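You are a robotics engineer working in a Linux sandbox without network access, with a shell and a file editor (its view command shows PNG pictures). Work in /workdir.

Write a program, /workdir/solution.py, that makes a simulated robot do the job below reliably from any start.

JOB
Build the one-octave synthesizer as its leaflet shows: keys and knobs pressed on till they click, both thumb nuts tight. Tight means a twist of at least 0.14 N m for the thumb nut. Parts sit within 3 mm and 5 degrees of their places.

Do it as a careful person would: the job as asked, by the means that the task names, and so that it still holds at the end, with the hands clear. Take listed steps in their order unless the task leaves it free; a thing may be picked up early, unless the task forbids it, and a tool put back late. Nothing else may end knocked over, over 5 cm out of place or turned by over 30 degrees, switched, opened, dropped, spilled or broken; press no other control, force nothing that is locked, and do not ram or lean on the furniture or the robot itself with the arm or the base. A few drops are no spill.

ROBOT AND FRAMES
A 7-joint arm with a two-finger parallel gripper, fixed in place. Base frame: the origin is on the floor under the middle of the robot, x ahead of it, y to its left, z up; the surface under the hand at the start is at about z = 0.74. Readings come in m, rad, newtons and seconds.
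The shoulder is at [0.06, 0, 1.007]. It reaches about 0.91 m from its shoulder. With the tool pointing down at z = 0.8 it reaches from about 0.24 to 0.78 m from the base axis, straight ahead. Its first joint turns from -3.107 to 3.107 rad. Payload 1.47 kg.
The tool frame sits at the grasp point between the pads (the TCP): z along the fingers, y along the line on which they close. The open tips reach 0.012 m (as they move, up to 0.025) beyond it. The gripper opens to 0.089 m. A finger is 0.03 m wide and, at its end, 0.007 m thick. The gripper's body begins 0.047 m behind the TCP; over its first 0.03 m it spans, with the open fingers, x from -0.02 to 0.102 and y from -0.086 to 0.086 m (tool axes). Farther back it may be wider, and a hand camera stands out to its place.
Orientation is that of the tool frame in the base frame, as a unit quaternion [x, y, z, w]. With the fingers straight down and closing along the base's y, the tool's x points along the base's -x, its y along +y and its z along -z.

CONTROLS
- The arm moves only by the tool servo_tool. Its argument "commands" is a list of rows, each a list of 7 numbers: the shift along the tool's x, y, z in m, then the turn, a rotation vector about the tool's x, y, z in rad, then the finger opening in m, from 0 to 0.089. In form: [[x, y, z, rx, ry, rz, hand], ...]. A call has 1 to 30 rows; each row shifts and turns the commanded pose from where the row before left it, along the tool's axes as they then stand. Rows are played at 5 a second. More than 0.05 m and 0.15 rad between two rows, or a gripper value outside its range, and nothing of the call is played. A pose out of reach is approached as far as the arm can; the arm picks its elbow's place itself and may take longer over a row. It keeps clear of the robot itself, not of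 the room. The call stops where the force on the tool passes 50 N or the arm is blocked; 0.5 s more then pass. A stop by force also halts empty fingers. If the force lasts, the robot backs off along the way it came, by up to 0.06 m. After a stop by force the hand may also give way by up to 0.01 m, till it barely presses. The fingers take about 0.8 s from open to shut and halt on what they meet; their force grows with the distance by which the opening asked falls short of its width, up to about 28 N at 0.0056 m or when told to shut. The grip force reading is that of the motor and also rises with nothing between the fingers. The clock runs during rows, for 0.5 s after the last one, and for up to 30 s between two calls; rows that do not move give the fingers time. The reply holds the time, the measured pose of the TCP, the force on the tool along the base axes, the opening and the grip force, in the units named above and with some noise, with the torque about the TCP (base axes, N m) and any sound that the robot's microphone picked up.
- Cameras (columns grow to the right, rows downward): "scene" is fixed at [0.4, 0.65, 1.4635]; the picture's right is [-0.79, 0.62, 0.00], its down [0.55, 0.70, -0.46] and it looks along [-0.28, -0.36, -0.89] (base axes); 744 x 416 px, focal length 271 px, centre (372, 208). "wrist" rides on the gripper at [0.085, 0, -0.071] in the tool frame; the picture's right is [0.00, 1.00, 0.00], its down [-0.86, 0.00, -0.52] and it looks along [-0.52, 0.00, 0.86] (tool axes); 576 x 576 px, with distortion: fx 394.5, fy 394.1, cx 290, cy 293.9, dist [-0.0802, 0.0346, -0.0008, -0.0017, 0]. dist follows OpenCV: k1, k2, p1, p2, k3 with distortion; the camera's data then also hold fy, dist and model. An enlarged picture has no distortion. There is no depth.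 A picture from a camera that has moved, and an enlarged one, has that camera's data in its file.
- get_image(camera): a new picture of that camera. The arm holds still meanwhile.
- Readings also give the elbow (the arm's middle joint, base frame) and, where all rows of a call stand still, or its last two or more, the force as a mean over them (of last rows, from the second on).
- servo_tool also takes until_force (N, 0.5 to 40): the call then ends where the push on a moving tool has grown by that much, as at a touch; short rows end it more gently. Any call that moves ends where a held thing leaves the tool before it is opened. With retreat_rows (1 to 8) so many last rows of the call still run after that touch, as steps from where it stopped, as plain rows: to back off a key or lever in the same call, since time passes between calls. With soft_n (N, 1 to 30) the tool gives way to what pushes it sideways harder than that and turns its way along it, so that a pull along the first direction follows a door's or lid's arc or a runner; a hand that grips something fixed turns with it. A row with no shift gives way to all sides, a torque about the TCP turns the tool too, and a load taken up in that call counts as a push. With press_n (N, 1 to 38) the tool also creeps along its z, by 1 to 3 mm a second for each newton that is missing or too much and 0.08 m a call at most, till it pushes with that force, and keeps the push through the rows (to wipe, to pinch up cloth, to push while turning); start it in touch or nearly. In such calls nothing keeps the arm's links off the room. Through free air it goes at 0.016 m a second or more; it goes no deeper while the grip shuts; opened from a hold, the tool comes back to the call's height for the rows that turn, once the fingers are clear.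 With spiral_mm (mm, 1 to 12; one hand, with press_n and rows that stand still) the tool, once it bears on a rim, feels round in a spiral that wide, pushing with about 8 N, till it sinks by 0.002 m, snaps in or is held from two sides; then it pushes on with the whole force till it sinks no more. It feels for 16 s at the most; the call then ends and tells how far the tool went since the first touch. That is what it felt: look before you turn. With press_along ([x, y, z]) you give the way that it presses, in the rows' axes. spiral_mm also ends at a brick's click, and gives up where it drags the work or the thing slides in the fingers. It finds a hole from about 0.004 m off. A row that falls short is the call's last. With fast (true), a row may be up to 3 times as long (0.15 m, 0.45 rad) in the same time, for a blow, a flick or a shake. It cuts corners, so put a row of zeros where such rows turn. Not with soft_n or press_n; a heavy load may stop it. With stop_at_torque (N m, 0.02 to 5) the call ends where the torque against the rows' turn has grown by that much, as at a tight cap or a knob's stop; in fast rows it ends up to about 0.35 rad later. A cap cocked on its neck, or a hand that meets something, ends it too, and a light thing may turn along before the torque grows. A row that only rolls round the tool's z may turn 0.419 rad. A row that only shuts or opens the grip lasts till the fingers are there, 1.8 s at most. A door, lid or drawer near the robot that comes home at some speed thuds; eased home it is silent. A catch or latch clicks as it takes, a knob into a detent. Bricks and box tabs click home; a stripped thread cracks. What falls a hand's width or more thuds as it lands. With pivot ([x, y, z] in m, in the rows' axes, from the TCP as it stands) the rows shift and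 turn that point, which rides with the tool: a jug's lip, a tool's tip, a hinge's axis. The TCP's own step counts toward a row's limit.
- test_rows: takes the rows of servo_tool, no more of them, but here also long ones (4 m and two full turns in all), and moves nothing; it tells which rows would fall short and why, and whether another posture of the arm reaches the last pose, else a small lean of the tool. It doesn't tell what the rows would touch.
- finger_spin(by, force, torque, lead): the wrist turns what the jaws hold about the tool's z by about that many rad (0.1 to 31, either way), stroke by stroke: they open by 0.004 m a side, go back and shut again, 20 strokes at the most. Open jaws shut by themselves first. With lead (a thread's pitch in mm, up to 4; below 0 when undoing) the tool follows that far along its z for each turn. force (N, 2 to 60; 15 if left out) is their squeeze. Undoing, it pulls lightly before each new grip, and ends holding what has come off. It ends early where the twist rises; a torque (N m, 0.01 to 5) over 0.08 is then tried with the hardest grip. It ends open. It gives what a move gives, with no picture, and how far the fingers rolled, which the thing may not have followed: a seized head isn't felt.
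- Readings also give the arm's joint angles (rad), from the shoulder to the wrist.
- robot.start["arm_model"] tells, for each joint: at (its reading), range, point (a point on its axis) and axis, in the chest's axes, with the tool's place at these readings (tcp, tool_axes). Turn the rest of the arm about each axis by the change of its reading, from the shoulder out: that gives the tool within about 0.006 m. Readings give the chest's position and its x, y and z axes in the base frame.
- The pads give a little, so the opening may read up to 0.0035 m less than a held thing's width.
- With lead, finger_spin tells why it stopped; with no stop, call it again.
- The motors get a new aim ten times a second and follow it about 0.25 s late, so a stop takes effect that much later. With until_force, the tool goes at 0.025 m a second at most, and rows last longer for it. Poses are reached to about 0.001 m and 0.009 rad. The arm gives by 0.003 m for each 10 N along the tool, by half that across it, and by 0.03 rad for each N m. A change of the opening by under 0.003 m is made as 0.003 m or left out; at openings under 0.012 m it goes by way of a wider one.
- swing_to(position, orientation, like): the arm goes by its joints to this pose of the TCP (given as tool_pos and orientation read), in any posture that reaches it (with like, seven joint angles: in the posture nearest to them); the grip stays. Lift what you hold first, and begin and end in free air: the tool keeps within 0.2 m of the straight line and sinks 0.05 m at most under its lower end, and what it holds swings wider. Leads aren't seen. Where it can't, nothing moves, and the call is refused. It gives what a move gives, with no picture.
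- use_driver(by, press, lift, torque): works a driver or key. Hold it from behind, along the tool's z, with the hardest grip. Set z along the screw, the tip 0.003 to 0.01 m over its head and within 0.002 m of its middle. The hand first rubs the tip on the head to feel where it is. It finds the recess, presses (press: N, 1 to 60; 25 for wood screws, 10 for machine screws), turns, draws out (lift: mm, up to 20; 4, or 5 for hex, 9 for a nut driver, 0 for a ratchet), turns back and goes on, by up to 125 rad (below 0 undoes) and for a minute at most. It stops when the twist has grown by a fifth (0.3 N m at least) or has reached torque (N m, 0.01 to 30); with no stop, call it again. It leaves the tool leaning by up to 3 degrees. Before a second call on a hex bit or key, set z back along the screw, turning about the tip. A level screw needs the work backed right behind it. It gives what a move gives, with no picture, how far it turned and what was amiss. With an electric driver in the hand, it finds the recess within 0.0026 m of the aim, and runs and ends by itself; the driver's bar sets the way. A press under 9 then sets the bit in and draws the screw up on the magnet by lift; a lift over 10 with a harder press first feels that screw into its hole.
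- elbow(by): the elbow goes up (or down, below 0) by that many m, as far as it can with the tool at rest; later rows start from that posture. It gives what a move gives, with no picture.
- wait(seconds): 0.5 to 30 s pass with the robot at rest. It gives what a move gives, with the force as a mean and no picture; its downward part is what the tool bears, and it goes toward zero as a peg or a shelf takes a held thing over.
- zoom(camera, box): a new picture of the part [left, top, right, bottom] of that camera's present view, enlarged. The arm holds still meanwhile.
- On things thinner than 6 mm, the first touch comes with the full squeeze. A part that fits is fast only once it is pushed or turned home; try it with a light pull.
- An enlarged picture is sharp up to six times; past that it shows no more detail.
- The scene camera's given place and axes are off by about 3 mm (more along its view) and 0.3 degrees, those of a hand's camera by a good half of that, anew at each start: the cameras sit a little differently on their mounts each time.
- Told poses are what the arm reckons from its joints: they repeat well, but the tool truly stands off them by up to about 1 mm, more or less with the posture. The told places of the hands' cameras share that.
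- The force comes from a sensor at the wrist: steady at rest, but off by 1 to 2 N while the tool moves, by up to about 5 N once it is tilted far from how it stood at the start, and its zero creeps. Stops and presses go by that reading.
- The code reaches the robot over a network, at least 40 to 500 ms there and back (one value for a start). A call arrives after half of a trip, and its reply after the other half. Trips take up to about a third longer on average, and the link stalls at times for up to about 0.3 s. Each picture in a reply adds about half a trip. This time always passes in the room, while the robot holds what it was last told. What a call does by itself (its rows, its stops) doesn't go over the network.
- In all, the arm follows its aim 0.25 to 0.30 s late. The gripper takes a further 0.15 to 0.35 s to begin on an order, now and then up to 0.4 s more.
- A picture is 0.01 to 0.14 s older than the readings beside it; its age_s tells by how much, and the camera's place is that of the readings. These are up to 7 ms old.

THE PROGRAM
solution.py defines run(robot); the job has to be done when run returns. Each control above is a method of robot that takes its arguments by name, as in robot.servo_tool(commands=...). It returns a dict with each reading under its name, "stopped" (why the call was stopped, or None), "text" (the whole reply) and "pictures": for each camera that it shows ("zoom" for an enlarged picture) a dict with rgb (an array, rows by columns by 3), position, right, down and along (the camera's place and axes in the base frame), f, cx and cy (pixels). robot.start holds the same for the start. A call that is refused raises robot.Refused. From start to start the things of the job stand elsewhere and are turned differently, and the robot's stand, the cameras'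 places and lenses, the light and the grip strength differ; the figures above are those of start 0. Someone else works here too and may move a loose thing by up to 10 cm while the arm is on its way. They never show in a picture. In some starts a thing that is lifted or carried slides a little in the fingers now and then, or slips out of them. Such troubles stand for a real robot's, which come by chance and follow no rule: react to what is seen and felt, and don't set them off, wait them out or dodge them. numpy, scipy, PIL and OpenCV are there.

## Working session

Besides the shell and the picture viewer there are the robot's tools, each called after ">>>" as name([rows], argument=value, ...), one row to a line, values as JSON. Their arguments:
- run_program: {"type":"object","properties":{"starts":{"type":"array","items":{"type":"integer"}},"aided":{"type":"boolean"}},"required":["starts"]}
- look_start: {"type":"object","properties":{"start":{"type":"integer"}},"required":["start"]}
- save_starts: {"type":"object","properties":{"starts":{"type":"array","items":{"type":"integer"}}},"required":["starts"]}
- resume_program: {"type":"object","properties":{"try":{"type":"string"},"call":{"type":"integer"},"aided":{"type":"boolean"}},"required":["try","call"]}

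Start 0 reads:
t: 0.0
tool_pos: [0.1525, 0.4672, 1.0743]
orientation: [0.0, 1.0, 0.0, 0.001]
ft_force: [0.0, 0.0, 0.0]
moment: [0.0, 0.0, 0.0]
width: 0.0889
grip_force: 0.1
joint angles: [1.37, -0.009, 0.007, 1.744, -0.002, 1.407, -1.765]
elbow: [0.07, 0.049, 1.3001]
chest position: [0.0001, 0.0001, 1.007]
chest axes: [[1.0, -0.0002, 0.0], [0.0002, 1.0, 0.0], [0.0, 0.0, 1.0]]
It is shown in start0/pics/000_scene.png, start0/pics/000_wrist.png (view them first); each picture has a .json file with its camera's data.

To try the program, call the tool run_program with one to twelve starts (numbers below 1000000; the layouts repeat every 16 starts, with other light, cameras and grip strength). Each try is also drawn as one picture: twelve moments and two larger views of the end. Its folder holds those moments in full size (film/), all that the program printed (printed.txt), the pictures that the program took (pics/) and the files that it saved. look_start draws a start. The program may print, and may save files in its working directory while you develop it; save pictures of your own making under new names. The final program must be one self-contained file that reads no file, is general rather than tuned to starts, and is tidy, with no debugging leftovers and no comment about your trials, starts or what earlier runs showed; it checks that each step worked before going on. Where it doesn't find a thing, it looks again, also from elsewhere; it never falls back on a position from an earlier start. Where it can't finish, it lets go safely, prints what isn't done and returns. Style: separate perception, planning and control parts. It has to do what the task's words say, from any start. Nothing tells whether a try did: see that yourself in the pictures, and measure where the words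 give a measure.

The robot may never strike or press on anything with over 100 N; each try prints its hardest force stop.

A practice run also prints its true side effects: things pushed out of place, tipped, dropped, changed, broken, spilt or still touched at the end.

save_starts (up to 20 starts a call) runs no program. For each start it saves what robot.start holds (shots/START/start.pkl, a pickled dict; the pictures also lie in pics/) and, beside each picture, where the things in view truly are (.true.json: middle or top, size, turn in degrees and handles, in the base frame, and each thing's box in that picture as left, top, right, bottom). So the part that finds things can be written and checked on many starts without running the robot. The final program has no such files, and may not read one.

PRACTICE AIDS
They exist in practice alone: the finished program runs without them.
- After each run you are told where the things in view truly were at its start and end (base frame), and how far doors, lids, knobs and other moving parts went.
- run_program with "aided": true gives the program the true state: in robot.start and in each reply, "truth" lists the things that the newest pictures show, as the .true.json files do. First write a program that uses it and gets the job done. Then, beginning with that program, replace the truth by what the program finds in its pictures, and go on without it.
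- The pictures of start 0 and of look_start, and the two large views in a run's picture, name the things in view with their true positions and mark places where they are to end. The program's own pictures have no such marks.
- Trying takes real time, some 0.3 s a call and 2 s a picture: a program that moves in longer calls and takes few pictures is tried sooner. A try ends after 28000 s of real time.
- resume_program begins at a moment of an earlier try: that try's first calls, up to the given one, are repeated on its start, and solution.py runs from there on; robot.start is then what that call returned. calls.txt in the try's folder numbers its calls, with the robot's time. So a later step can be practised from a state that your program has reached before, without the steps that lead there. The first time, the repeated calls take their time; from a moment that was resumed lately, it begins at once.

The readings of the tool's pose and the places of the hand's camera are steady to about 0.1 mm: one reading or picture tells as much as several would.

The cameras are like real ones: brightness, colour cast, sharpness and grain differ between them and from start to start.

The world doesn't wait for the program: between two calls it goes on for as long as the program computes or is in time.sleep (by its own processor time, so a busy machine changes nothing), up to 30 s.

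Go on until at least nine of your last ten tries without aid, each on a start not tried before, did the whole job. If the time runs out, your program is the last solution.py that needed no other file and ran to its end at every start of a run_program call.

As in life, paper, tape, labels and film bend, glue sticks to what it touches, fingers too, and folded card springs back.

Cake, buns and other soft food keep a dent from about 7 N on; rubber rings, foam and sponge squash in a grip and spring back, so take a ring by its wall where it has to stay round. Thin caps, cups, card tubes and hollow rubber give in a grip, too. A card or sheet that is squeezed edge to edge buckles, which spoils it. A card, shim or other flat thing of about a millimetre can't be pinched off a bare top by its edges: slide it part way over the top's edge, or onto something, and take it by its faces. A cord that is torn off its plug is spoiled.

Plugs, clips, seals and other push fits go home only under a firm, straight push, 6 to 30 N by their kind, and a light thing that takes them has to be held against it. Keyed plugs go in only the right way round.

```bash
cd /workdir && ls -laR . | head -50 && cat start0/pics/*.json && nproc && free -g && python3 -c "import sys, numpy, scipy, cv2, PIL; print(sys.version, numpy.__version__, scipy.__version__, cv2.__version__, PIL.__version__)"
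```

```text
.:
total 16
drwxr-xr-x  4 agent agent 4096 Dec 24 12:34 .
drwxr-xr-x 22 root  root  4096 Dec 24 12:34 ..
drwxr-xr-x  2 agent agent 4096 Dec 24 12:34 pics
drwxr-xr-x  3 agent agent 4096 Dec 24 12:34 start0

./pics:
total 8
drwxr-xr-x 2 agent agent 4096 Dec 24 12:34 .
drwxr-xr-x 4 agent agent 4096 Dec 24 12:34 ..

./start0:
total 12
drwxr-xr-x 3 agent agent 4096 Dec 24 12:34 .
drwxr-xr-x 4 agent agent 4096 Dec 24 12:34 ..
drwxr-xr-x 2 agent agent 4096 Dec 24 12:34 pics

./start0/pics:
total 1004
drwxr-xr-x 2 agent agent   4096 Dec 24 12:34 .
drwxr-xr-x 3 agent agent   4096 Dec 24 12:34 ..
-rw-r--r-- 1 agent agent    190 Jan  1  1970 000_scene.json
-rw-r--r-- 1 agent agent 542321 Jan  1  1970 000_scene.png
-rw-r--r-- 1 agent agent    272 Jan  1  1970 000_wrist.json
-rw-r--r-- 1 agent agent 466185 Jan  1  1970 000_wrist.png
{"position": [0.4, 0.65, 1.4635], "right": [-0.7853, 0.6191, 0.0], "down": [0.551, 0.6989, -0.4561], "along": [-0.2824, -0.3582, -0.8899], "f": 271.0, "cx": 372.0, "cy": 208.0, "age_s": 0.1}{"position": [0.0674, 0.4676, 1.1458], "right": [0.0006, 1.0, 0.0], "down": [0.8551, -0.0004, 0.5184], "along": [0.5184, -0.0003, -0.8551], "f": 394.5, "cx": 290.0, "cy": 293.9, "fy": 394.1, "dist": [-0.0802, 0.0346, -0.0008, -0.0017, 0], "model": "radial", "age_s": 0.05}2
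               total        used        free      shared  buff/cache   available
Mem:               3           0           3           0           0           3
Swap:              0           0           0
3.13.15 (main, Aug  5 2026, 12:25:43) [GCC 15.3.0] 2.3.5 1.16.1 4.12.0 12.3.0
```

View /workdir/start0/pics/000_scene.png

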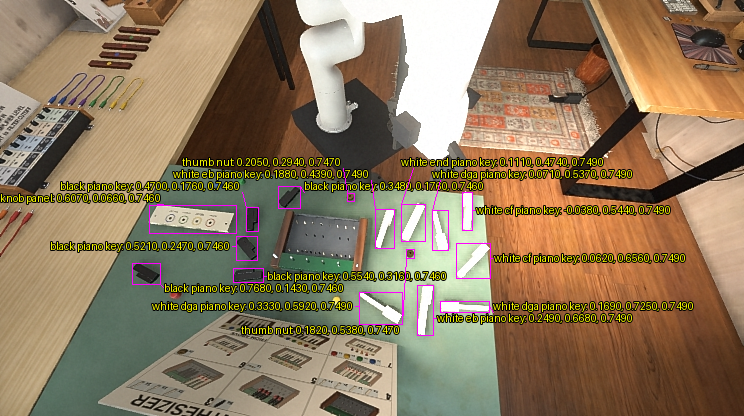

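View /workdir/start0/pics/000_wrist.png

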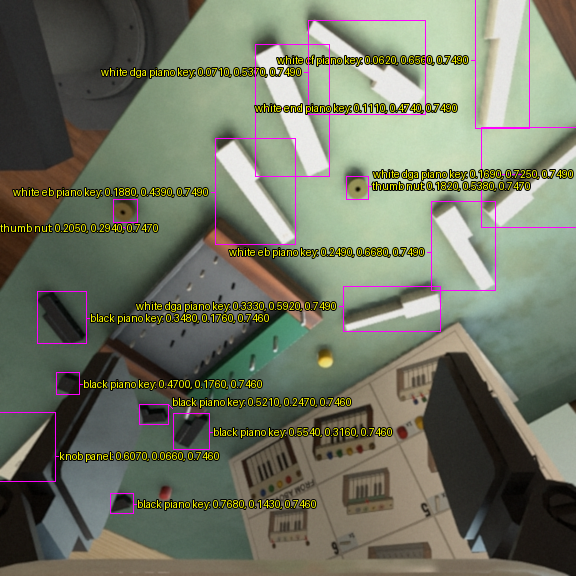

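>>> save_starts(starts=[0,1,2,3,4,5,6,7,8,9,10,11,12,13,14,15])

```text
shots/0: start.pkl, pics/000_scene.true.json, pics/000_wrist.true.json
shots/1: start.pkl, pics/000_scene.true.json, pics/000_wrist.true.json
shots/2: start.pkl, pics/000_scene.true.json, pics/000_wrist.true.json
shots/3: start.pkl, pics/000_scene.true.json, pics/000_wrist.true.json
shots/4: start.pkl, pics/000_scene.true.json, pics/000_wrist.true.json
shots/5: start.pkl, pics/000_scene.true.json, pics/000_wrist.true.json
shots/6: start.pkl, pics/000_scene.true.json, pics/000_wrist.true.json
shots/7: start.pkl, pics/000_scene.true.json, pics/000_wrist.true.json
shots/8: start.pkl, pics/000_scene.true.json, pics/000_wrist.true.json
shots/9: start.pkl, pics/000_scene.true.json, pics/000_wrist.true.json
shots/10: start.pkl, pics/000_scene.true.json, pics/000_wrist.true.json
shots/11: start.pkl, pics/000_scene.true.json, pics/000_wrist.true.json
shots/12: start.pkl, pics/000_scene.true.json, pics/000_wrist.true.json
shots/13: start.pkl, pics/000_scene.true.json, pics/000_wrist.true.json
shots/14: start.pkl, pics/000_scene.true.json, pics/000_wrist.true.json
shots/15: start.pkl, pics/000_scene.true.json, pics/000_wrist.true.json
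```

```bash
cd /workdir && ls -R shots/0 && cat shots/0/pics/000_scene.true.json && echo && cat shots/0/pics/000_wrist.true.json && python3 -c "
import pickle
s=pickle.load(open('shots/0/start.pkl','rb'))
for k,v in s.items():
    if k=='pictures':
        for c,p in v.items():
            print(c,{a:(b if a!='rgb' else b.shape) for a,b in p.items()})
    else: print(k,':',v)
"
```

```text
shots/0:
pics
start.pkl

shots/0/pics:
000_scene.json
000_scene.png
000_scene.true.json
000_wrist.json
000_wrist.png
000_wrist.true.json
{"time_s": 0.0, "things": [{"name": "knob panel", "centre": [0.607, 0.066, 0.746], "size": [0.235, 0.056, 0.012], "yaw": -45.0, "tilt": 0, "foot_top_z": [0.74, 0.752], "box": [149, 205, 236, 233]}, {"name": "black piano key", "centre": [0.47, 0.176, 0.746], "size": [0.012, 0.072, 0.028], "yaw": 155.0, "tilt": 90, "foot_top_z": [0.74, 0.752], "box": [246, 207, 258, 231]}, {"name": "black piano key", "centre": [0.521, 0.247, 0.746], "size": [0.012, 0.072, 0.028], "yaw": -167.0, "tilt": 90, "foot_top_z": [0.74, 0.752], "box": [236, 236, 257, 260]}, {"name": "black piano key", "centre": [0.554, 0.316, 0.746], "size": [0.012, 0.072, 0.028], "yaw": -115.0, "tilt": 90, "foot_top_z": [0.74, 0.752], "box": [233, 268, 263, 282]}, {"name": "black piano key", "centre": [0.768, 0.143, 0.746], "size": [0.012, 0.072, 0.028], "yaw": 33.0, "tilt": 90, "foot_top_z": [0.74, 0.752], "box": [132, 263, 160, 284]}, {"name": "black piano key", "centre": [0.348, 0.176, 0.746], "size": [0.012, 0.072, 0.028], "yaw": -66.0, "tilt": 90, "foot_top_z": [0.74, 0.752], "box": [278, 186, 300, 208]}, {"name": "white cf piano key", "centre": [0.062, 0.656, 0.749], "size": [0.022, 0.115, 0.018], "yaw": -86.0, "tilt": 0, "foot_top_z": [0.74, 0.758], "box": [456, 243, 490, 278]}, {"name":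 "white dga piano key", "centre": [0.071, 0.537, 0.749], "size": [0.022, 0.115, 0.018], "yaw": 149.0, "tilt": 0, "foot_top_z": [0.74, 0.758], "box": [432, 210, 448, 250]}, {"name": "white eb piano key", "centre": [0.188, 0.439, 0.749], "size": [0.022, 0.115, 0.018], "yaw": -56.0, "tilt": 0, "foot_top_z": [0.74, 0.758], "box": [375, 209, 394, 248]}, {"name": "white cf piano key", "centre": [-0.038, 0.544, 0.749], "size": [0.022, 0.115, 0.018], "yaw": -50.0, "tilt": 0, "foot_top_z": [0.74, 0.758], "box": [462, 192, 472, 230]}, {"name": "white dga piano key", "centre": [0.169, 0.725, 0.749], "size": [0.022, 0.115, 0.018], "yaw": 49.0, "tilt": 0, "foot_top_z": [0.74, 0.758], "box": [440, 301, 489, 312]}, {"name": "white dga piano key", "centre": [0.333, 0.592, 0.749], "size": [0.022, 0.115, 0.018], "yaw": -160.0, "tilt": 0, "foot_top_z": [0.74, 0.758], "box": [359, 292, 402, 324]}, {"name": "white eb piano key", "centre": [0.249, 0.668, 0.749], "size": [0.022, 0.115, 0.018], "yaw": -51.0, "tilt": 0, "foot_top_z": [0.74, 0.758], "box": [417, 285, 433, 335]}, {"name": "white end piano key", "centre": [0.111, 0.474, 0.749], "size": [0.022, 0.115, 0.018], "yaw": -65.0, "tilt": 0, "foot_top_z": [0.74, 0.758], "box": [401, 204, 425, 241]}, {"name": "thumb nut", "centre": [0.205, 0.294, 0.747], "size": [0.021, 0.02, 0.015], "yaw": -45.0, "tilt": 0, "foot_top_z": [0.74, 0.755], "box": [347, 193, 354, 201]}, {"name": "thumb nut", "centre": [0.182, 0.538, 0.747], "size": [0.021, 0.02, 0.015], "yaw": -133.0, "tilt": 0, "foot_top_z": [0.74, 0.755], "box": [406, 249, 414, 258]}]}
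{"time_s": 0.0, "things": [{"name": "knob panel", "centre": [0.607, 0.066, 0.746], "size": [0.235, 0.056, 0.012], "yaw": -45.0, "tilt": 0, "foot_top_z": [0.74, 0.752], "box": [-5, 412, 55, 481]}, {"name": "black piano key", "centre": [0.47, 0.176, 0.746], "size": [0.012, 0.072, 0.028], "yaw": 155.0, "tilt": 90, "foot_top_z": [0.74, 0.752], "box": [56, 372, 79, 394]}, {"name": "black piano key", "centre": [0.521, 0.247, 0.746], "size": [0.012, 0.072, 0.028], "yaw": -167.0, "tilt": 90, "foot_top_z": [0.74, 0.752], "box": [139, 404, 168, 424]}, {"name": "black piano key", "centre": [0.554, 0.316, 0.746], "size": [0.012, 0.072, 0.028], "yaw": -115.0, "tilt": 90, "foot_top_z": [0.74, 0.752], "box": [173, 413, 209, 449]}, {"name": "black piano key", "centre": [0.768, 0.143, 0.746], "size": [0.012, 0.072, 0.028], "yaw": 33.0, "tilt": 90, "foot_top_z": [0.74, 0.752], "box": [110, 493, 133, 513]}, {"name": "black piano key", "centre": [0.348, 0.176, 0.746], "size": [0.012, 0.072, 0.028], "yaw": -66.0, "tilt": 90, "foot_top_z": [0.74, 0.752], "box": [37, 291, 86, 343]}, {"name": "white cf piano key", "centre": [0.062, 0.656, 0.749], "size": [0.022, 0.115, 0.018], "yaw": -86.0, "tilt": 0, "foot_top_z": [0.74, 0.758], "box": [475, -2, 529, 128]}, {"name": "white dga piano key", "centre": [0.071, 0.537, 0.749], "size": [0.022, 0.115, 0.018], "yaw": 149.0, "tilt": 0, "foot_top_z": [0.74, 0.758], "box": [308, 20, 425, 114]}, {"name": "white eb piano key", "centre": [0.188, 0.439, 0.749], "size": [0.022, 0.115, 0.018], "yaw": -56.0, "tilt": 0, "foot_top_z": [0.74, 0.758], "box": [215, 138, 295, 244]}, {"name": "white cf piano key", "centre": [-0.038, 0.544, 0.749], "size": [0.022, 0.115, 0.018], "yaw": -50.0, "tilt": 0, "foot_top_z": [0.74, 0.758]}, {"name": "white dga piano key", "centre":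 [0.169, 0.725, 0.749], "size": [0.022, 0.115, 0.018], "yaw": 49.0, "tilt": 0, "foot_top_z": [0.74, 0.758], "box": [481, 127, 587, 227]}, {"name": "white dga piano key", "centre": [0.333, 0.592, 0.749], "size": [0.022, 0.115, 0.018], "yaw": -160.0, "tilt": 0, "foot_top_z": [0.74, 0.758], "box": [343, 286, 440, 331]}, {"name": "white eb piano key", "centre": [0.249, 0.668, 0.749], "size": [0.022, 0.115, 0.018], "yaw": -51.0, "tilt": 0, "foot_top_z": [0.74, 0.758], "box": [431, 201, 495, 290]}, {"name": "white end piano key", "centre": [0.111, 0.474, 0.749], "size": [0.022, 0.115, 0.018], "yaw": -65.0, "tilt": 0, "foot_top_z": [0.74, 0.758], "box": [255, 44, 329, 176]}, {"name": "thumb nut", "centre": [0.205, 0.294, 0.747], "size": [0.021, 0.02, 0.015], "yaw": -45.0, "tilt": 0, "foot_top_z": [0.74, 0.755], "box": [113, 199, 137, 222]}, {"name": "thumb nut", "centre": [0.182, 0.538, 0.747], "size": [0.021, 0.02, 0.015], "yaw": -133.0, "tilt": 0, "foot_top_z": [0.74, 0.755], "box": [346, 176, 368, 199]}]}stopped : None
text : t: 0.0
tool_pos: [0.1525, 0.4672, 1.0743]
orientation: [0.0, 1.0, 0.0, 0.001]
ft_force: [0.0, 0.0, 0.0]
moment: [0.0, 0.0, 0.0]
width: 0.0889
grip_force: 0.1
joint angles: [1.37, -0.009, 0.007, 1.744, -0.002, 1.407, -1.765]
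elbow: [0.07, 0.049, 1.3001]
chest position: [0.0001, 0.0001, 1.007]
chest axes: [[1.0, -0.0002, 0.0], [0.0002, 1.0, 0.0], [0.0, 0.0, 1.0]]
t : 0.0
tool_pos : [0.1525, 0.4672, 1.0743]
orientation : [0.0, 1.0, 0.0, 0.001]
ft_force : [0.0, 0.0, 0.0]
moment : [0.0, 0.0, 0.0]
width : 0.0889
grip_force : 0.1
joint angles : [1.37, -0.009, 0.007, 1.744, -0.002, 1.407, -1.765]
elbow : [0.07, 0.049, 1.3001]
chest position : [0.0001, 0.0001, 1.007]
chest axes : [[1.0, -0.0002, 0.0], [0.0002, 1.0, 0.0], [0.0, 0.0, 1.0]]
scene {'position': array([0.4   , 0.65  , 1.4635]), 'right': array([-0.7853,  0.6191,  0.    ]), 'down': array([ 0.551 ,  0.6989, -0.4561]), 'along': array([-0.2824, -0.3582, -0.8899]), 'f': 271.0, 'cx': 372.0, 'cy': 208.0, 'age_s': 0.1, 'rgb': (416, 744, 3)}
wrist {'position': array([0.0674, 0.4676, 1.1458]), 'right': array([6.e-04, 1.e+00, 0.e+00]), 'down': array([ 8.551e-01, -4.000e-04,  5.184e-01]), 'along': array([ 5.184e-01, -3.000e-04, -8.551e-01]), 'f': 394.5, 'cx': 290.0, 'cy': 293.9, 'fy': 394.1, 'dist': array([-0.0802,  0.0346, -0.0008, -0.0017,  0.    ]), 'model': 'radial', 'age_s': 0.05, 'rgb': (576, 576, 3)}
arm_model : {'at': [1.36991, -0.00908, 0.00646, 1.74411, -0.00087, 1.40691, -1.76453], 'range': [[-3.05433, 3.05433], [-2.02458, 2.05949], [-3.05433, 3.05433], [-0.05236, 3.15905], [-3.05433, 3.05433], [-1.65806, 3.10669], [-3.05433, 3.05433]], 'point': [[0.06, 0.0, 0.0], [0.06, 0.0, 0.0], [0.0595, -0.0026, 0.293], [0.0696, 0.0489, 0.2935], [0.1374, 0.3928, 0.3139], [0.1374, 0.3928, 0.3139], [0.1521, 0.4674, 0.2169]], 'axis': [[0.0, 0.0, 1.0], [-0.9799, 0.1996, 0.0], [-0.0018, -0.0089, 1.0], [-0.9811, 0.1933, -0.0001], [0.1907, 0.9679, -0.1635], [-0.9812, 0.1931, -0.001], [0.0009, -0.0004, -1.0]], 'slides': [False, False, False, False, False, False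, False], 'tcp': [0.1523, 0.4673, 0.0671], 'tool_axes': [[-1.0, 0.0006, -0.0009], [0.0006, 1.0, -0.0004], [0.0009, -0.0004, -1.0]]}
```

```bash
cd /workdir && mkdir -p tmp && python3 -c "
import pickle, numpy as np, cv2
for g in range(4):
    ims=[]
    for i in range(g*4,g*4+4):
        s=pickle.load(open(f'shots/{i}/start.pkl','rb'))
        im=s['pictures']['scene']['rgb'][:,:,::-1].copy()
        cv2.putText(im,str(i),(10,30),0,1,(0,0,255),2)
        ims.append(im)
        print(i,s['tool_pos'],s['orientation'],s['joint angles'],s['chest position'],s['pictures']['scene']['position'],s['pictures']['scene']['f'],s['pictures']['wrist']['f'])
    m=np.vstack([np.hstack(ims[:2]),np.hstack(ims[2:])])
    cv2.imwrite(f'tmp/sc{g}.png',m)
"
```

```text
0 [0.1525, 0.4672, 1.0743] [0.0, 1.0, 0.0, 0.001] [1.37, -0.009, 0.007, 1.744, -0.002, 1.407, -1.765] [0.0001, 0.0001, 1.007] [0.4    0.65   1.4635] 271.0 394.5
1 [0.4895, -0.0271, 0.9943] [0.0, 1.0, 0.0, 0.0] [1.562, -0.869, -1.215, 2.058, -0.799, 1.504, -2.559] [0.0002, 0.0, 1.0069] [0.05  0.5   1.464] 264.0 394.5
2 [0.3662, 0.1378, 0.9964] [0.0, 1.0, 0.0, 0.0] [1.093, -0.572, -0.555, 2.396, -0.305, 1.26, -2.433] [-0.0001, -0.0001, 1.007] [0.22   0.5    1.3035] 243.4 394.5
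3 [0.3949, 0.1303, 1.0946] [0.002, 1.0, 0.001, -0.001] [1.288, -0.552, -0.67, 2.051, -0.33, 1.543, -2.435] [0.0002, -0.0, 1.0069] [0.22   0.5    1.3035] 223.1 394.5
4 [0.4154, -0.2034, 1.0748] [0.0, 1.0, 0.001, 0.0] [-0.761, -0.241, 0.209, 1.977, 0.051, 1.4, 2.574] [0.0001, -0.0001, 1.007] [ 0.22   -0.65    1.3035] 293.4 394.5
5 [0.2136, 0.421, 1.0875] [0.001, 1.0, 0.0, 0.0] [1.194, -0.103, 0.026, 1.81, 0.003, 1.435, -1.922] [0.0001, 0.0001, 1.0069] [0.22   0.65   1.4635] 302.3 394.5
6 [0.4581, 0.065, 1.0213] [0.001, 1.0, 0.0, 0.0] [1.606, -0.763, -1.082, 2.1, -0.658, 1.485, -2.407] [-0.0, -0.0, 1.0071] [ 0.4    -0.65    1.4635] 267.2 394.5
7 [0.4312, 0.0189, 1.0691] [0.0, 1.0, 0.0, 0.0] [1.389, -0.78, -0.911, 2.068, -0.59, 1.611, -2.52] [-0.0001, 0.0001, 1.007] [0.05  0.65  1.304] 236.5 394.5
8 [0.4558, 0.0807, 1.0723] [0.001, 1.0, 0.001, 0.0] [1.606, -0.672, -1.018, 1.967, -0.557, 1.569, -2.436] [0.0, 0.0002, 1.0069] [0.05   0.65   1.3035] 223.1 394.5
9 [0.3558, 0.1095, 1.0577] [0.002, 1.0, 0.0, 0.0] [1.159, -0.702, -0.569, 2.276, -0.356, 1.491, -2.405] [-0.0, -0.0, 1.0069] [0.4    0.5    1.4635] 305.7 394.5
10 [0.4117, 0.0453, 1.0289] [0.001, 1.0, 0.0, 0.0] [1.408, -0.846, -0.906, 2.224, -0.63, 1.536, -2.409] [0.0002, -0.0001, 1.007] [0.22  0.65  1.464] 227.5 394.5
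11 [0.378, -0.1031, 1.0789] [0.0, 1.0, 0.0, 0.0] [-1.604, -0.888, 0.798, 2.133, 0.595, 1.693, 2.194] [0.0001, -0.0, 1.0069] [0.22  0.5   1.304] 223.1 394.5
12 [0.3733, -0.2741, 1.071] [-0.001, 1.0, 0.0, 0.001] [-0.613, -0.215, -0.094, 1.969, -0.021, 1.386, 2.438] [0.0002, -0.0002, 1.007] [ 0.05  -0.5    1.464] 332.5 394.5
13 [0.4447, 0.1275, 1.0265] [0.001, 1.0, 0.0, 0.0] [1.627, -0.6, -1.038, 2.096, -0.517, 1.405, -2.37] [-0.0, 0.0, 1.0071] [0.4    0.5    1.4635] 257.8 394.5
14 [0.4506, 0.106, 1.0259] [0.0, 1.0, 0.0, 0.0] [1.667, -0.702, -1.07, 2.089, -0.607, 1.461, -2.347] [-0.0, 0.0002, 1.0069] [0.05  0.5   1.464] 271.9 394.5
15 [0.4376, 0.0881, 1.071] [0.002, 1.0, 0.0, 0.0] [1.532, -0.668, -0.941, 2.025, -0.525, 1.553, -2.419] [0.0, -0.0, 1.0068] [0.05   0.5    1.4635] 223.1 394.5
```

View /workdir/tmp/sc0.png

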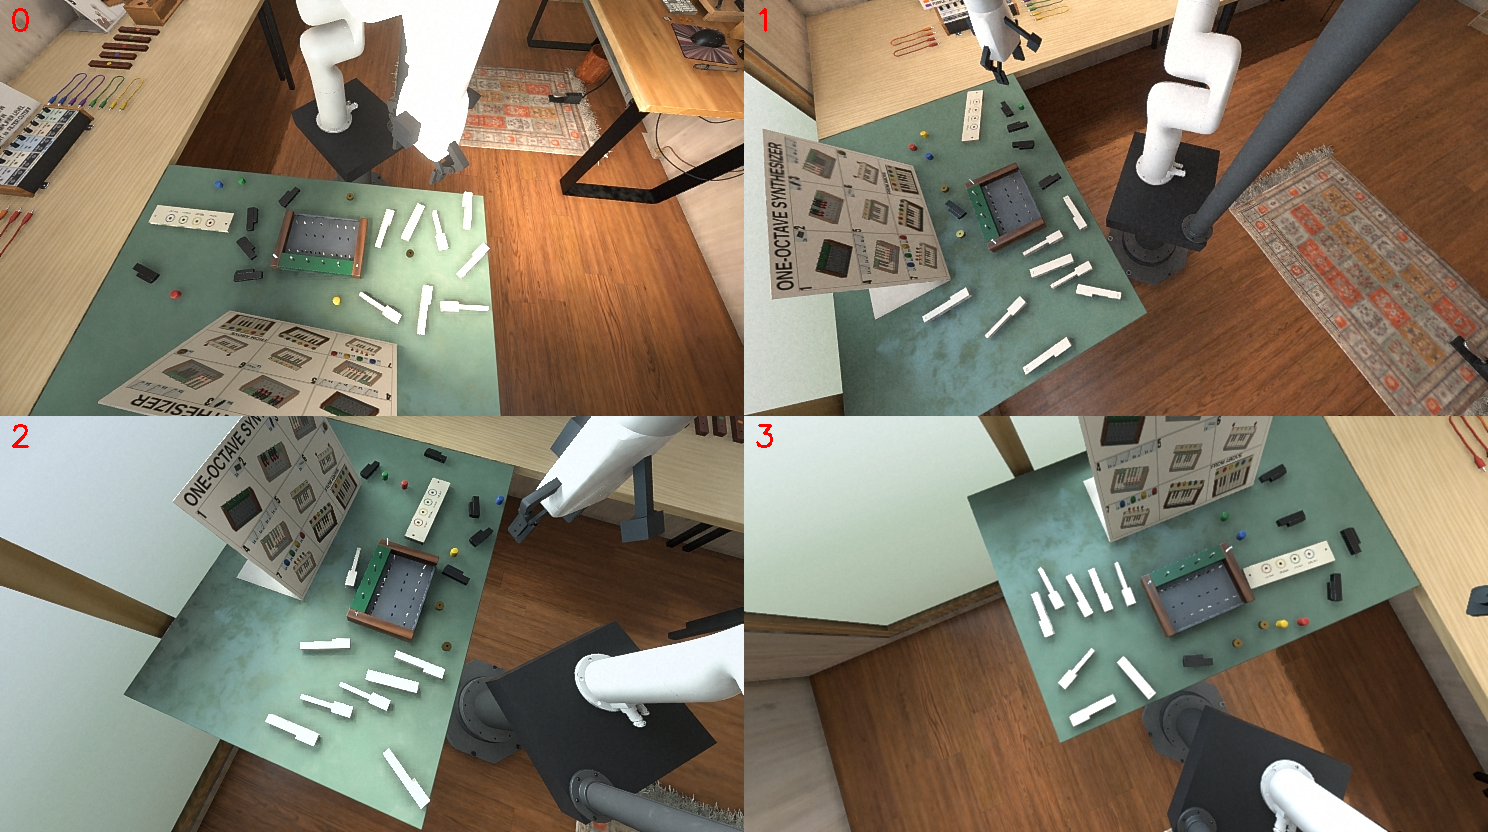

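View /workdir/tmp/sc1.png

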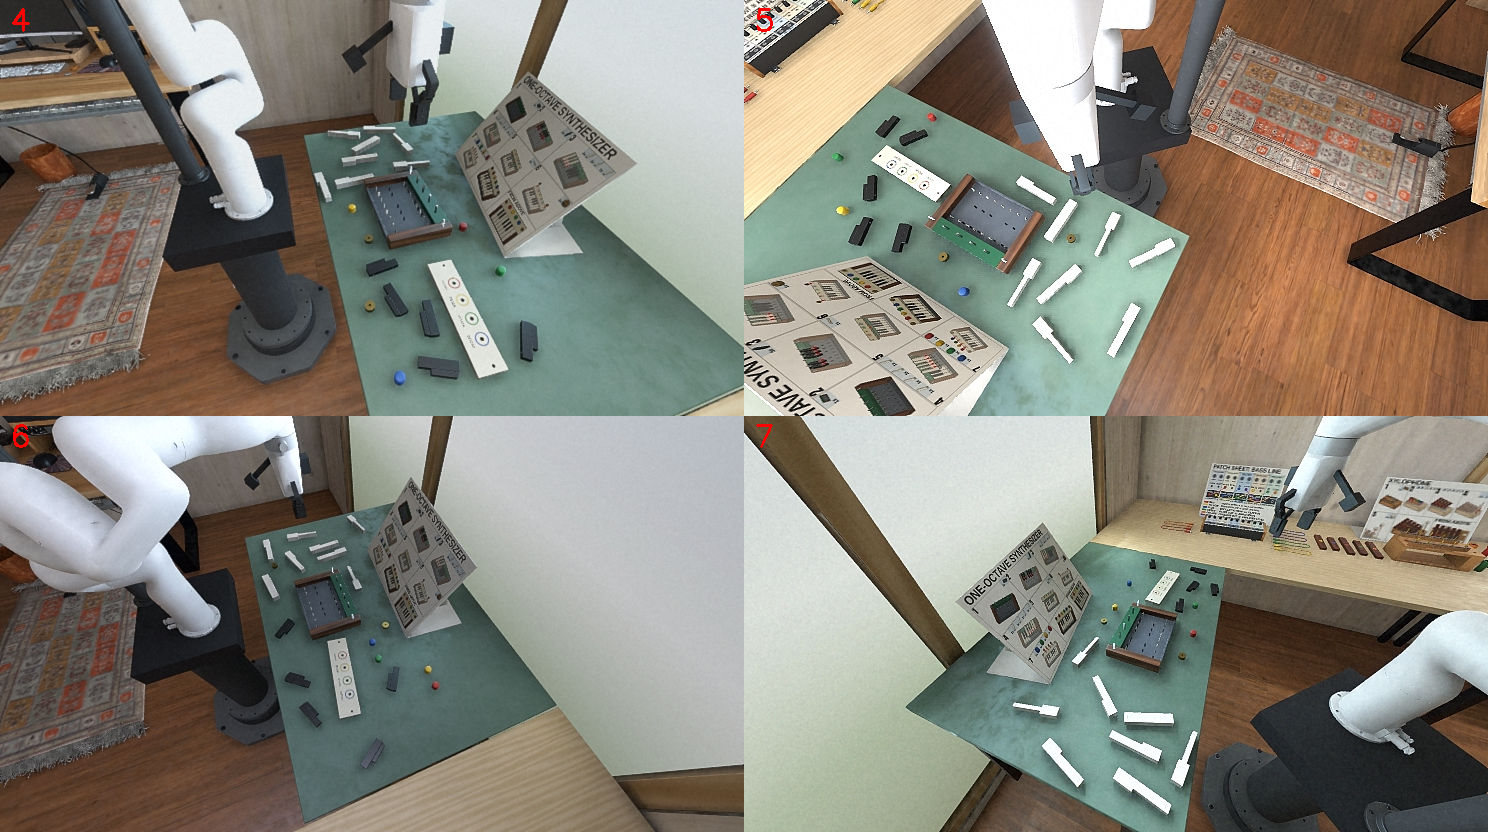

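View /workdir/tmp/sc2.png

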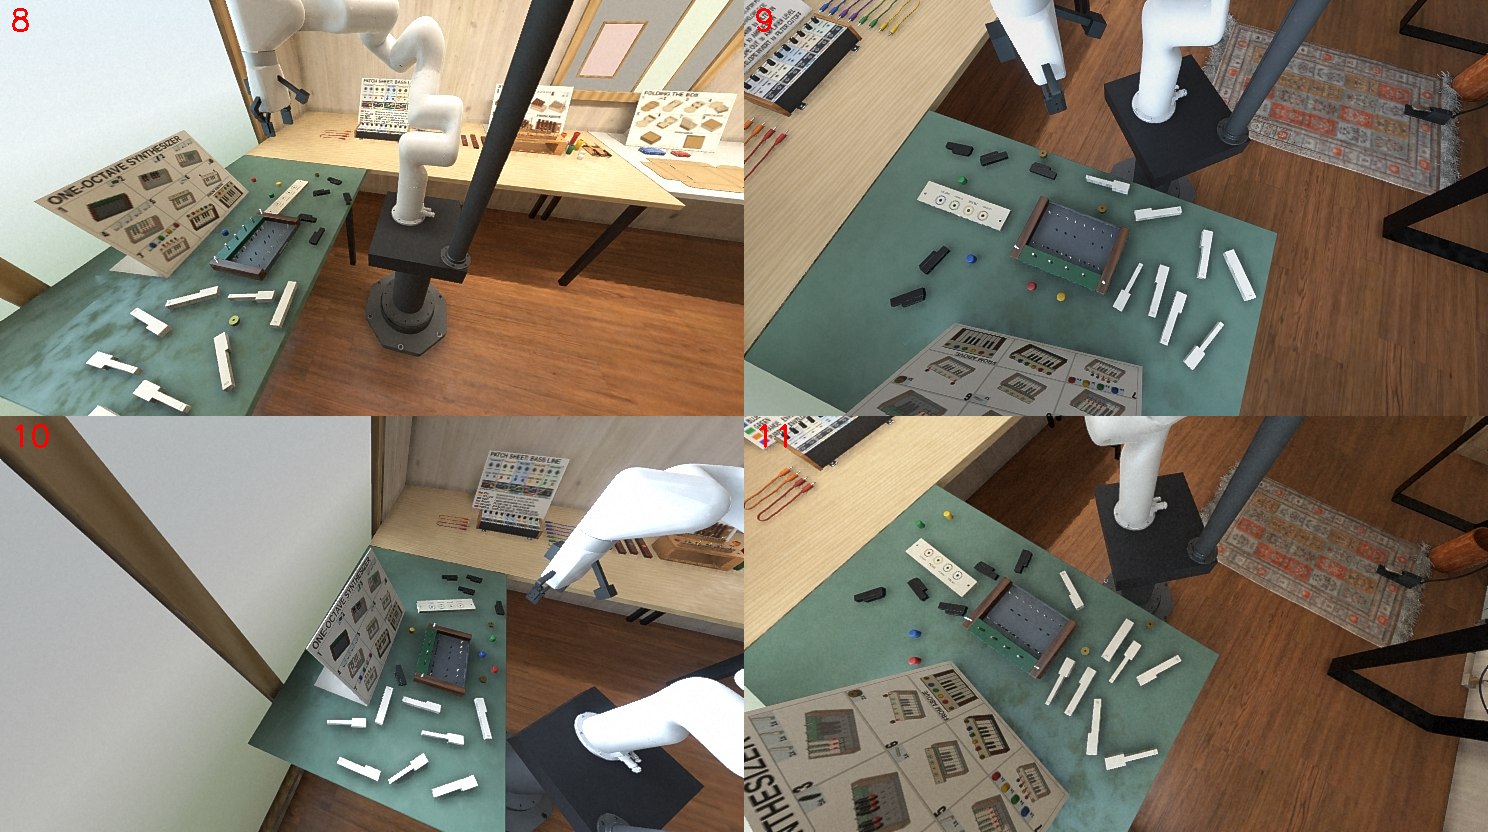

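View /workdir/tmp/sc3.png

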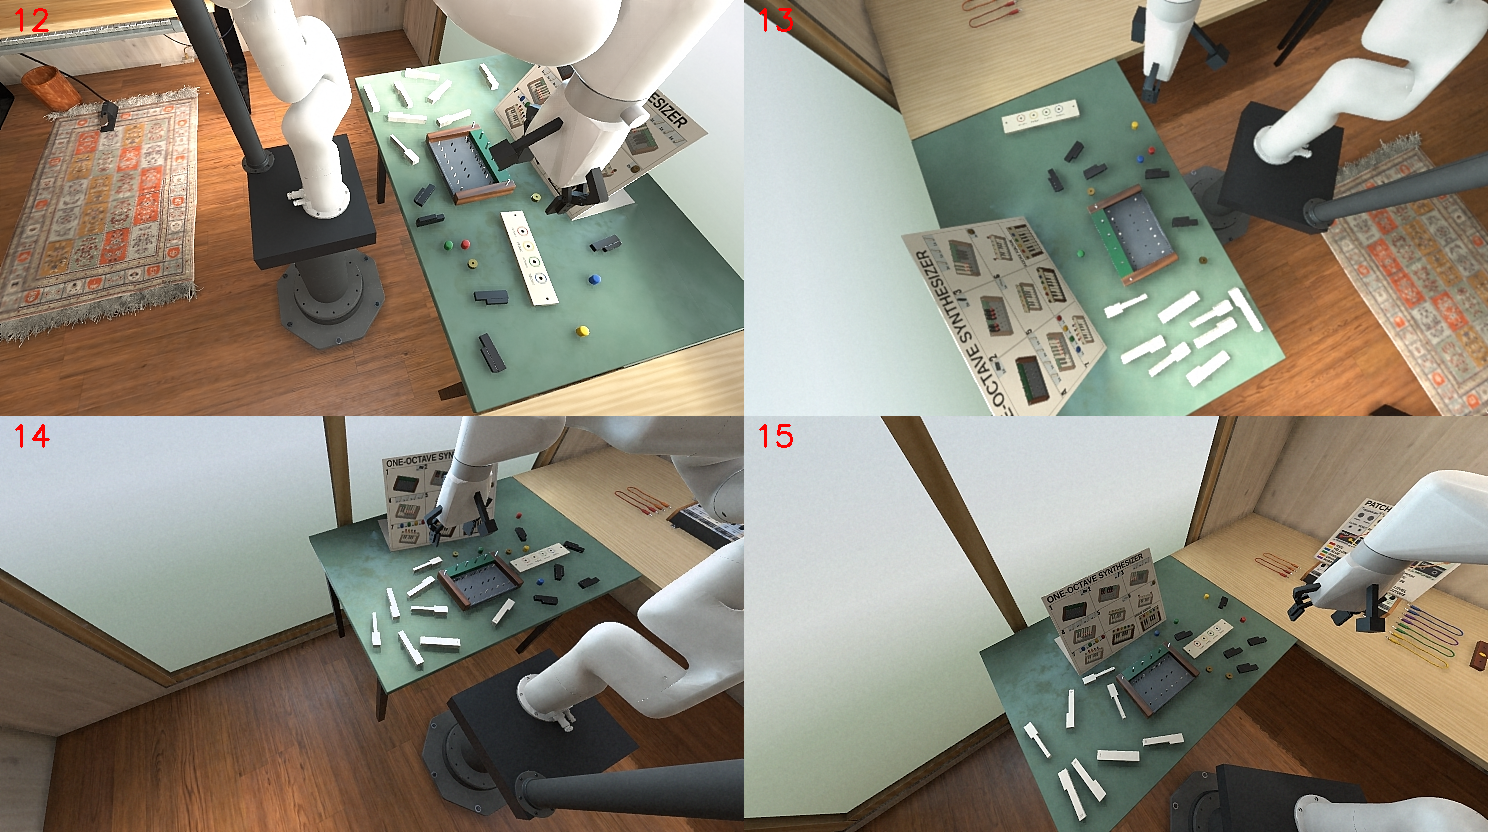

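```bash
cd /workdir && python3 -c "
import json,math
names=set()
for i in range(16):
    t=json.load(open(f'shots/{i}/pics/000_scene.true.json'))
    print('---',i, len(t['things']), [k for k in t if k not in('things','time_s')])
    for o in t['things']:
        names.add((o['name'],tuple(o['size']),o['tilt'],tuple(o.keys())))
    print(' ; '.join('%s r=%.2f a=%.0f'%(o['name'].replace(' piano key',''),math.hypot(o['centre'][0]-0.06,o['centre'][1]),math.degrees(math.atan2(o['centre'][1],o['centre'][0]-0.06))) for o in t['things']))
for n in names: print(n)
"
```

```text
--- 0 16 []
knob panel r=0.55 a=7 ; black r=0.45 a=23 ; black r=0.52 a=28 ; black r=0.59 a=33 ; black r=0.72 a=11 ; black r=0.34 a=31 ; white cf r=0.66 a=90 ; white dga r=0.54 a=89 ; white eb r=0.46 a=74 ; white cf r=0.55 a=100 ; white dga r=0.73 a=81 ; white dga r=0.65 a=65 ; white eb r=0.69 a=74 ; white end r=0.48 a=84 ; thumb nut r=0.33 a=64 ; thumb nut r=0.55 a=77
--- 1 16 []
knob panel r=0.68 a=-3 ; black r=0.58 a=-9 ; black r=0.50 a=-4 ; black r=0.63 a=30 ; black r=0.34 a=24 ; black r=0.45 a=5 ; white cf r=0.70 a=53 ; white dga r=0.43 a=71 ; white eb r=0.30 a=49 ; white cf r=0.43 a=82 ; white dga r=0.60 a=64 ; white dga r=0.42 a=54 ; white eb r=0.61 a=78 ; white end r=0.44 a=63 ; thumb nut r=0.66 a=23 ; thumb nut r=0.62 a=38
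--- 2 16 []
knob panel r=0.61 a=12 ; black r=0.78 a=-0 ; black r=0.41 a=23 ; black r=0.84 a=15 ; black r=0.55 a=0 ; black r=0.45 a=5 ; white cf r=0.64 a=58 ; white dga r=0.54 a=69 ; white eb r=0.42 a=61 ; white cf r=0.49 a=88 ; white dga r=0.62 a=70 ; white dga r=0.64 a=39 ; white eb r=0.70 a=74 ; white end r=0.48 a=66 ; thumb nut r=0.40 a=39 ; thumb nut r=0.36 a=53
--- 3 16 []
knob panel r=0.55 a=18 ; black r=0.36 a=56 ; black r=0.51 a=4 ; black r=0.80 a=20 ; black r=0.67 a=17 ; black r=0.65 a=2 ; white cf r=0.65 a=65 ; white dga r=0.57 a=82 ; white eb r=0.72 a=77 ; white cf r=0.49 a=91 ; white dga r=0.75 a=72 ; white dga r=0.63 a=60 ; white eb r=0.68 a=69 ; white end r=0.44 a=76 ; thumb nut r=0.39 a=27 ; thumb nut r=0.36 a=39
--- 4 16 []
knob panel r=0.61 a=-47 ; black r=0.61 a=-59 ; black r=0.48 a=-53 ; black r=0.41 a=-46 ; black r=0.55 a=-52 ; black r=0.73 a=-47 ; white cf r=0.20 a=2 ; white dga r=0.42 a=40 ; white eb r=0.30 a=2 ; white cf r=0.36 a=17 ; white dga r=0.53 a=17 ; white dga r=0.49 a=4 ; white eb r=0.53 a=30 ; white end r=0.42 a=25 ; thumb nut r=0.35 a=-38 ; thumb nut r=0.45 a=-58
--- 5 16 []
knob panel r=0.59 a=13 ; black r=0.70 a=12 ; black r=0.57 a=1 ; black r=0.64 a=-4 ; black r=0.68 a=27 ; black r=0.75 a=20 ; white cf r=0.68 a=77 ; white dga r=0.46 a=75 ; white eb r=0.38 a=46 ; white cf r=0.52 a=86 ; white dga r=0.71 a=65 ; white dga r=0.61 a=56 ; white eb r=0.59 a=64 ; white end r=0.44 a=60 ; thumb nut r=0.64 a=37 ; thumb nut r=0.48 a=64
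--- 6 16 []
knob panel r=0.51 a=-43 ; black r=0.29 a=-28 ; black r=0.40 a=-52 ; black r=0.69 a=-57 ; black r=0.50 a=-58 ; black r=0.65 a=-39 ; white cf r=0.50 a=15 ; white dga r=0.49 a=35 ; white eb r=0.38 a=23 ; white cf r=0.36 a=43 ; white dga r=0.69 a=23 ; white dga r=0.52 a=-2 ; white eb r=0.51 a=21 ; white end r=0.25 a=12 ; thumb nut r=0.31 a=29 ; thumb nut r=0.60 a=-24
--- 7 16 []
knob panel r=0.67 a=15 ; black r=0.61 a=5 ; black r=0.70 a=-3 ; black r=0.55 a=18 ; black r=0.55 a=-1 ; black r=0.83 a=9 ; white cf r=0.57 a=83 ; white dga r=0.46 a=79 ; white eb r=0.71 a=76 ; white cf r=0.56 a=75 ; white dga r=0.79 a=67 ; white dga r=0.71 a=51 ; white eb r=0.63 a=63 ; white end r=0.52 a=69 ; thumb nut r=0.44 a=44 ; thumb nut r=0.72 a=40
--- 8 16 []
knob panel r=0.49 a=1 ; black r=0.38 a=-8 ; black r=0.34 a=33 ; black r=0.38 a=-23 ; black r=0.25 a=-8 ; black r=0.38 a=17 ; white cf r=0.69 a=42 ; white dga r=0.76 a=58 ; white eb r=0.65 a=60 ; white cf r=0.83 a=57 ; white dga r=0.56 a=50 ; white dga r=0.83 a=49 ; white eb r=0.78 a=44 ; white end r=0.50 a=57 ; thumb nut r=0.61 a=53 ; thumb nut r=0.48 a=-21
--- 9 16 []
knob panel r=0.59 a=9 ; black r=0.37 a=12 ; black r=0.47 a=-2 ; black r=0.79 a=20 ; black r=0.70 a=16 ; black r=0.56 a=-8 ; white cf r=0.52 a=65 ; white dga r=0.29 a=39 ; white eb r=0.34 a=65 ; white cf r=0.45 a=79 ; white dga r=0.64 a=74 ; white dga r=0.52 a=58 ; white eb r=0.58 a=68 ; white end r=0.52 a=86 ; thumb nut r=0.36 a=43 ; thumb nut r=0.35 a=5
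--- 10 16 []
knob panel r=0.61 a=10 ; black r=0.60 a=46 ; black r=0.63 a=-3 ; black r=0.73 a=-1 ; black r=0.69 a=-9 ; black r=0.50 a=-10 ; white cf r=0.51 a=55 ; white dga r=0.46 a=65 ; white eb r=0.33 a=56 ; white cf r=0.70 a=71 ; white dga r=0.74 a=62 ; white dga r=0.57 a=73 ; white eb r=0.47 a=80 ; white end r=0.63 a=57 ; thumb nut r=0.34 a=34 ; thumb nut r=0.44 a=1
--- 11 16 []
knob panel r=0.58 a=7 ; black r=0.36 a=17 ; black r=0.46 a=14 ; black r=0.58 a=21 ; black r=0.77 a=9 ; black r=0.65 a=12 ; white cf r=0.54 a=63 ; white dga r=0.46 a=74 ; white eb r=0.32 a=44 ; white cf r=0.48 a=84 ; white dga r=0.66 a=76 ; white dga r=0.54 a=57 ; white eb r=0.61 a=68 ; white end r=0.40 a=71 ; thumb nut r=0.36 a=83 ; thumb nut r=0.45 a=61
--- 12 16 []
knob panel r=0.51 a=-33 ; black r=0.28 a=-29 ; black r=0.26 a=-12 ; black r=0.47 a=-49 ; black r=0.70 a=-26 ; black r=0.52 a=-61 ; white cf r=0.46 a=47 ; white dga r=0.27 a=24 ; white eb r=0.37 a=37 ; white cf r=0.54 a=36 ; white dga r=0.58 a=45 ; white dga r=0.48 a=24 ; white eb r=0.72 a=29 ; white end r=0.40 a=58 ; thumb nut r=0.40 a=-42 ; thumb nut r=0.55 a=-15
--- 13 16 []
knob panel r=0.73 a=12 ; black r=0.56 a=28 ; black r=0.38 a=33 ; black r=0.68 a=29 ; black r=0.38 a=58 ; black r=0.61 a=22 ; white cf r=0.50 a=92 ; white dga r=0.54 a=83 ; white eb r=0.66 a=86 ; white cf r=0.58 a=85 ; white dga r=0.69 a=78 ; white dga r=0.65 a=64 ; white eb r=0.71 a=73 ; white end r=0.57 a=74 ; thumb nut r=0.43 a=73 ; thumb nut r=0.58 a=34
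--- 14 16 []
knob panel r=0.54 a=-42 ; black r=0.34 a=-45 ; black r=0.49 a=-50 ; black r=0.50 a=-61 ; black r=0.66 a=-37 ; black r=0.66 a=-53 ; white cf r=0.47 a=13 ; white dga r=0.39 a=19 ; white eb r=0.27 a=-17 ; white cf r=0.37 a=42 ; white dga r=0.49 a=40 ; white dga r=0.54 a=3 ; white eb r=0.49 a=27 ; white end r=0.30 a=32 ; thumb nut r=0.55 a=-31 ; thumb nut r=0.55 a=-10
--- 15 16 []
knob panel r=0.56 a=22 ; black r=0.61 a=30 ; black r=0.49 a=15 ; black r=0.42 a=12 ; black r=0.74 a=10 ; black r=0.54 a=3 ; white cf r=0.61 a=92 ; white dga r=0.74 a=83 ; white eb r=0.41 a=71 ; white cf r=0.58 a=88 ; white dga r=0.58 a=66 ; white dga r=0.68 a=63 ; white eb r=0.70 a=74 ; white end r=0.51 a=81 ; thumb nut r=0.40 a=23 ; thumb nut r=0.45 a=30
('knob panel', (0.235, 0.056, 0.012), 0, ('name', 'centre', 'size', 'yaw', 'tilt', 'foot_top_z', 'box'))
('thumb nut', (0.021, 0.02, 0.015), 0, ('name', 'centre', 'size', 'yaw', 'tilt', 'foot_top_z'))
('white dga piano key', (0.022, 0.115, 0.018), 0, ('name', 'centre', 'size', 'yaw', 'tilt', 'foot_top_z', 'box'))
('black piano key', (0.012, 0.072, 0.028), 90, ('name', 'centre', 'size', 'yaw', 'tilt', 'foot_top_z', 'box'))
('black piano key', (0.012, 0.072, 0.028), 0, ('name', 'centre', 'size', 'yaw', 'tilt', 'foot_top_z', 'box'))
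('white eb piano key', (0.022, 0.115, 0.018), 0, ('name', 'centre', 'size', 'yaw', 'tilt', 'foot_top_z', 'box'))
('white cf piano key', (0.022, 0.115, 0.018), 0, ('name', 'centre', 'size', 'yaw', 'tilt', 'foot_top_z', 'box'))
('thumb nut', (0.021, 0.02, 0.015), 0, ('name', 'centre', 'size', 'yaw', 'tilt', 'foot_top_z', 'box'))
('white end piano key', (0.022, 0.115, 0.018), 0, ('name', 'centre', 'size', 'yaw', 'tilt', 'foot_top_z', 'box'))
```

```bash
cd /workdir && python3 -c "
import json,math
for i in range(16):
    t=json.load(open(f'shots/{i}/pics/000_scene.true.json'))
    print(i,[(o['tilt'],o['yaw']) for o in t['things'] if 'black' in o['name']], t['things'][0]['yaw'], t['things'][0]['foot_top_z'])
"
cat > tmp/common.py <<'EOF'
import numpy as np, cv2, pickle
from scipy.spatial.transform import Rotation as Rot

def pose(r):
    return np.array(r['tool_pos'],float), Rot.from_quat(r['orientation']).as_matrix()

def down(yaw, pitch=0.0):
    # tool -x (camera view direction, horizontally) points along yaw; pitch>0 tips the fingers toward yaw
    R0=np.array([[-1,0,0],[0,1,0],[0,0,-1.]])
    return Rot.from_euler('z',yaw).as_matrix()@Rot.from_euler('y',-pitch).as_matrix()@R0

class Arm:
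    def __init__(s,robot):
        s.robot=robot; s.r=robot.start; s.p,s.R=pose(s.r); s.w=s.r['width']
    def rows(s,p,R,w=None,step=0.045,turn=0.14):
        w=s.w if w is None else w
        rv=Rot.from_matrix(s.R.T@R).as_rotvec()
        n=int(max(1,np.ceil(np.linalg.norm(p-s.p)/step),np.ceil(np.linalg.norm(rv)/turn)))
        out=[];Rc=s.R.copy()
        for i in range(n):
            out.append([*(Rc.T@(p-s.p)/n),*(rv/n),min(w,0.089)])
            Rc=Rc@Rot.from_rotvec(rv/n).as_matrix()
        return out
    def go(s,p,R=None,w=None,step=0.045,**k):
        p=np.array(p,float); R=s.R if R is None else R
        rows=s.rows(p,R,w,step)
        for i in range(0,len(rows),30):
            s.r=s.robot.servo_tool(commands=[[float(x) for x in r] for r in rows[i:i+30]],**k)
        if w is not None: s.w=w
        s.p,s.R=pose(s.r)
        print('go',np.round(p,4),'->',s.r['tool_pos'],s.r['stopped'],s.r['ft_force'],s.r['width'],s.r['joint angles'])
        return s.r
EOF
cat tmp/common.py > solution.py
cat >> solution.py <<'EOF'
def run(robot):
    a=Arm(robot)
    print(robot.start.get('truth'))
    yaw=np.radians(50)
    f=np.array([np.cos(yaw),np.sin(yaw),0])
    c=np.array([0.365,0.335,0.74])
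    a.go(c-0.1*f+[0,0,0.3],down(yaw,0.5))
    print(a.r['text']); print(a.r.keys(), a.r['pictures'].keys())
    r=robot.get_image(camera='wrist')
    print(r['text'])
    for b in ([100,50,480,430],):
        r=robot.zoom(camera='wrist',box=b)
        print(r['text'], {k:(v if k!='rgb' else v.shape) for k,v in r['pictures']['zoom'].items()})
    a.go(c+0.0*f+[0,0,0.15],down(yaw,-0.4))
    r=robot.get_image(camera='wrist')
    r=robot.zoom(camera='wrist',box=[140,100,440,400])
EOF
```

```text
0 [(90, 155.0), (90, -167.0), (90, -115.0), (90, 33.0), (90, -66.0)] -45.0 [0.74, 0.752]
1 [(90, 57.0), (90, -45.0), (90, 77.0), (90, -29.0), (90, 117.0)] 115.0 [0.74, 0.752]
2 [(90, -48.0), (90, -50.0), (90, 36.0), (90, 65.0), (90, 22.0)] -48.0 [0.74, 0.752]
3 [(90, 31.0), (90, 114.0), (90, -123.0), (90, -131.0), (90, -43.0)] -49.0 [0.74, 0.752]
4 [(90, -108.0), (90, -162.0), (90, 102.0), (90, 176.0), (90, -30.0)] -92.0 [0.74, 0.752]
5 [(90, 3.0), (90, -71.0), (90, -34.0), (90, 168.0), (90, -19.0)] -48.0 [0.74, 0.752]
6 [(90, -43.0), (90, 58.0), (90, -50.0), (90, 30.0), (90, 152.0)] -99.0 [0.74, 0.752]
7 [(90, -144.0), (90, 139.0), (90, 58.0), (90, -117.0), (90, 71.0)] -52.0 [0.74, 0.752]
8 [(90, -54.0), (90, 4.0), (90, 79.0), (90, -146.0), (90, -85.0)] -94.0 [0.74, 0.752]
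9 [(90, -129.0), (90, -88.0), (90, 93.0), (90, -55.0), (90, 59.0)] -44.0 [0.74, 0.752]
10 [(90, 83.0), (90, 138.0), (90, 158.0), (90, 134.0), (90, 63.0)] 68.0 [0.74, 0.752]
11 [(90, 159.0), (90, -126.0), (90, 75.0), (90, 105.0), (90, -142.0)] 131.0 [0.74, 0.752]
12 [(0, -89.0), (90, 136.0), (90, -96.0), (90, -78.0), (90, -168.0)] -99.0 [0.74, 0.752]
13 [(90, -35.0), (90, -61.0), (90, 55.0), (90, -60.0), (90, 173.0)] -145.0 [0.74, 0.752]
14 [(90, 152.0), (90, -127.0), (90, 6.0), (90, -104.0), (90, -52.0)] -90.0 [0.74, 0.752]
15 [(90, 38.0), (90, 37.0), (90, 26.0), (90, -105.0), (90, 29.0)] -45.0 [0.74, 0.752]
```

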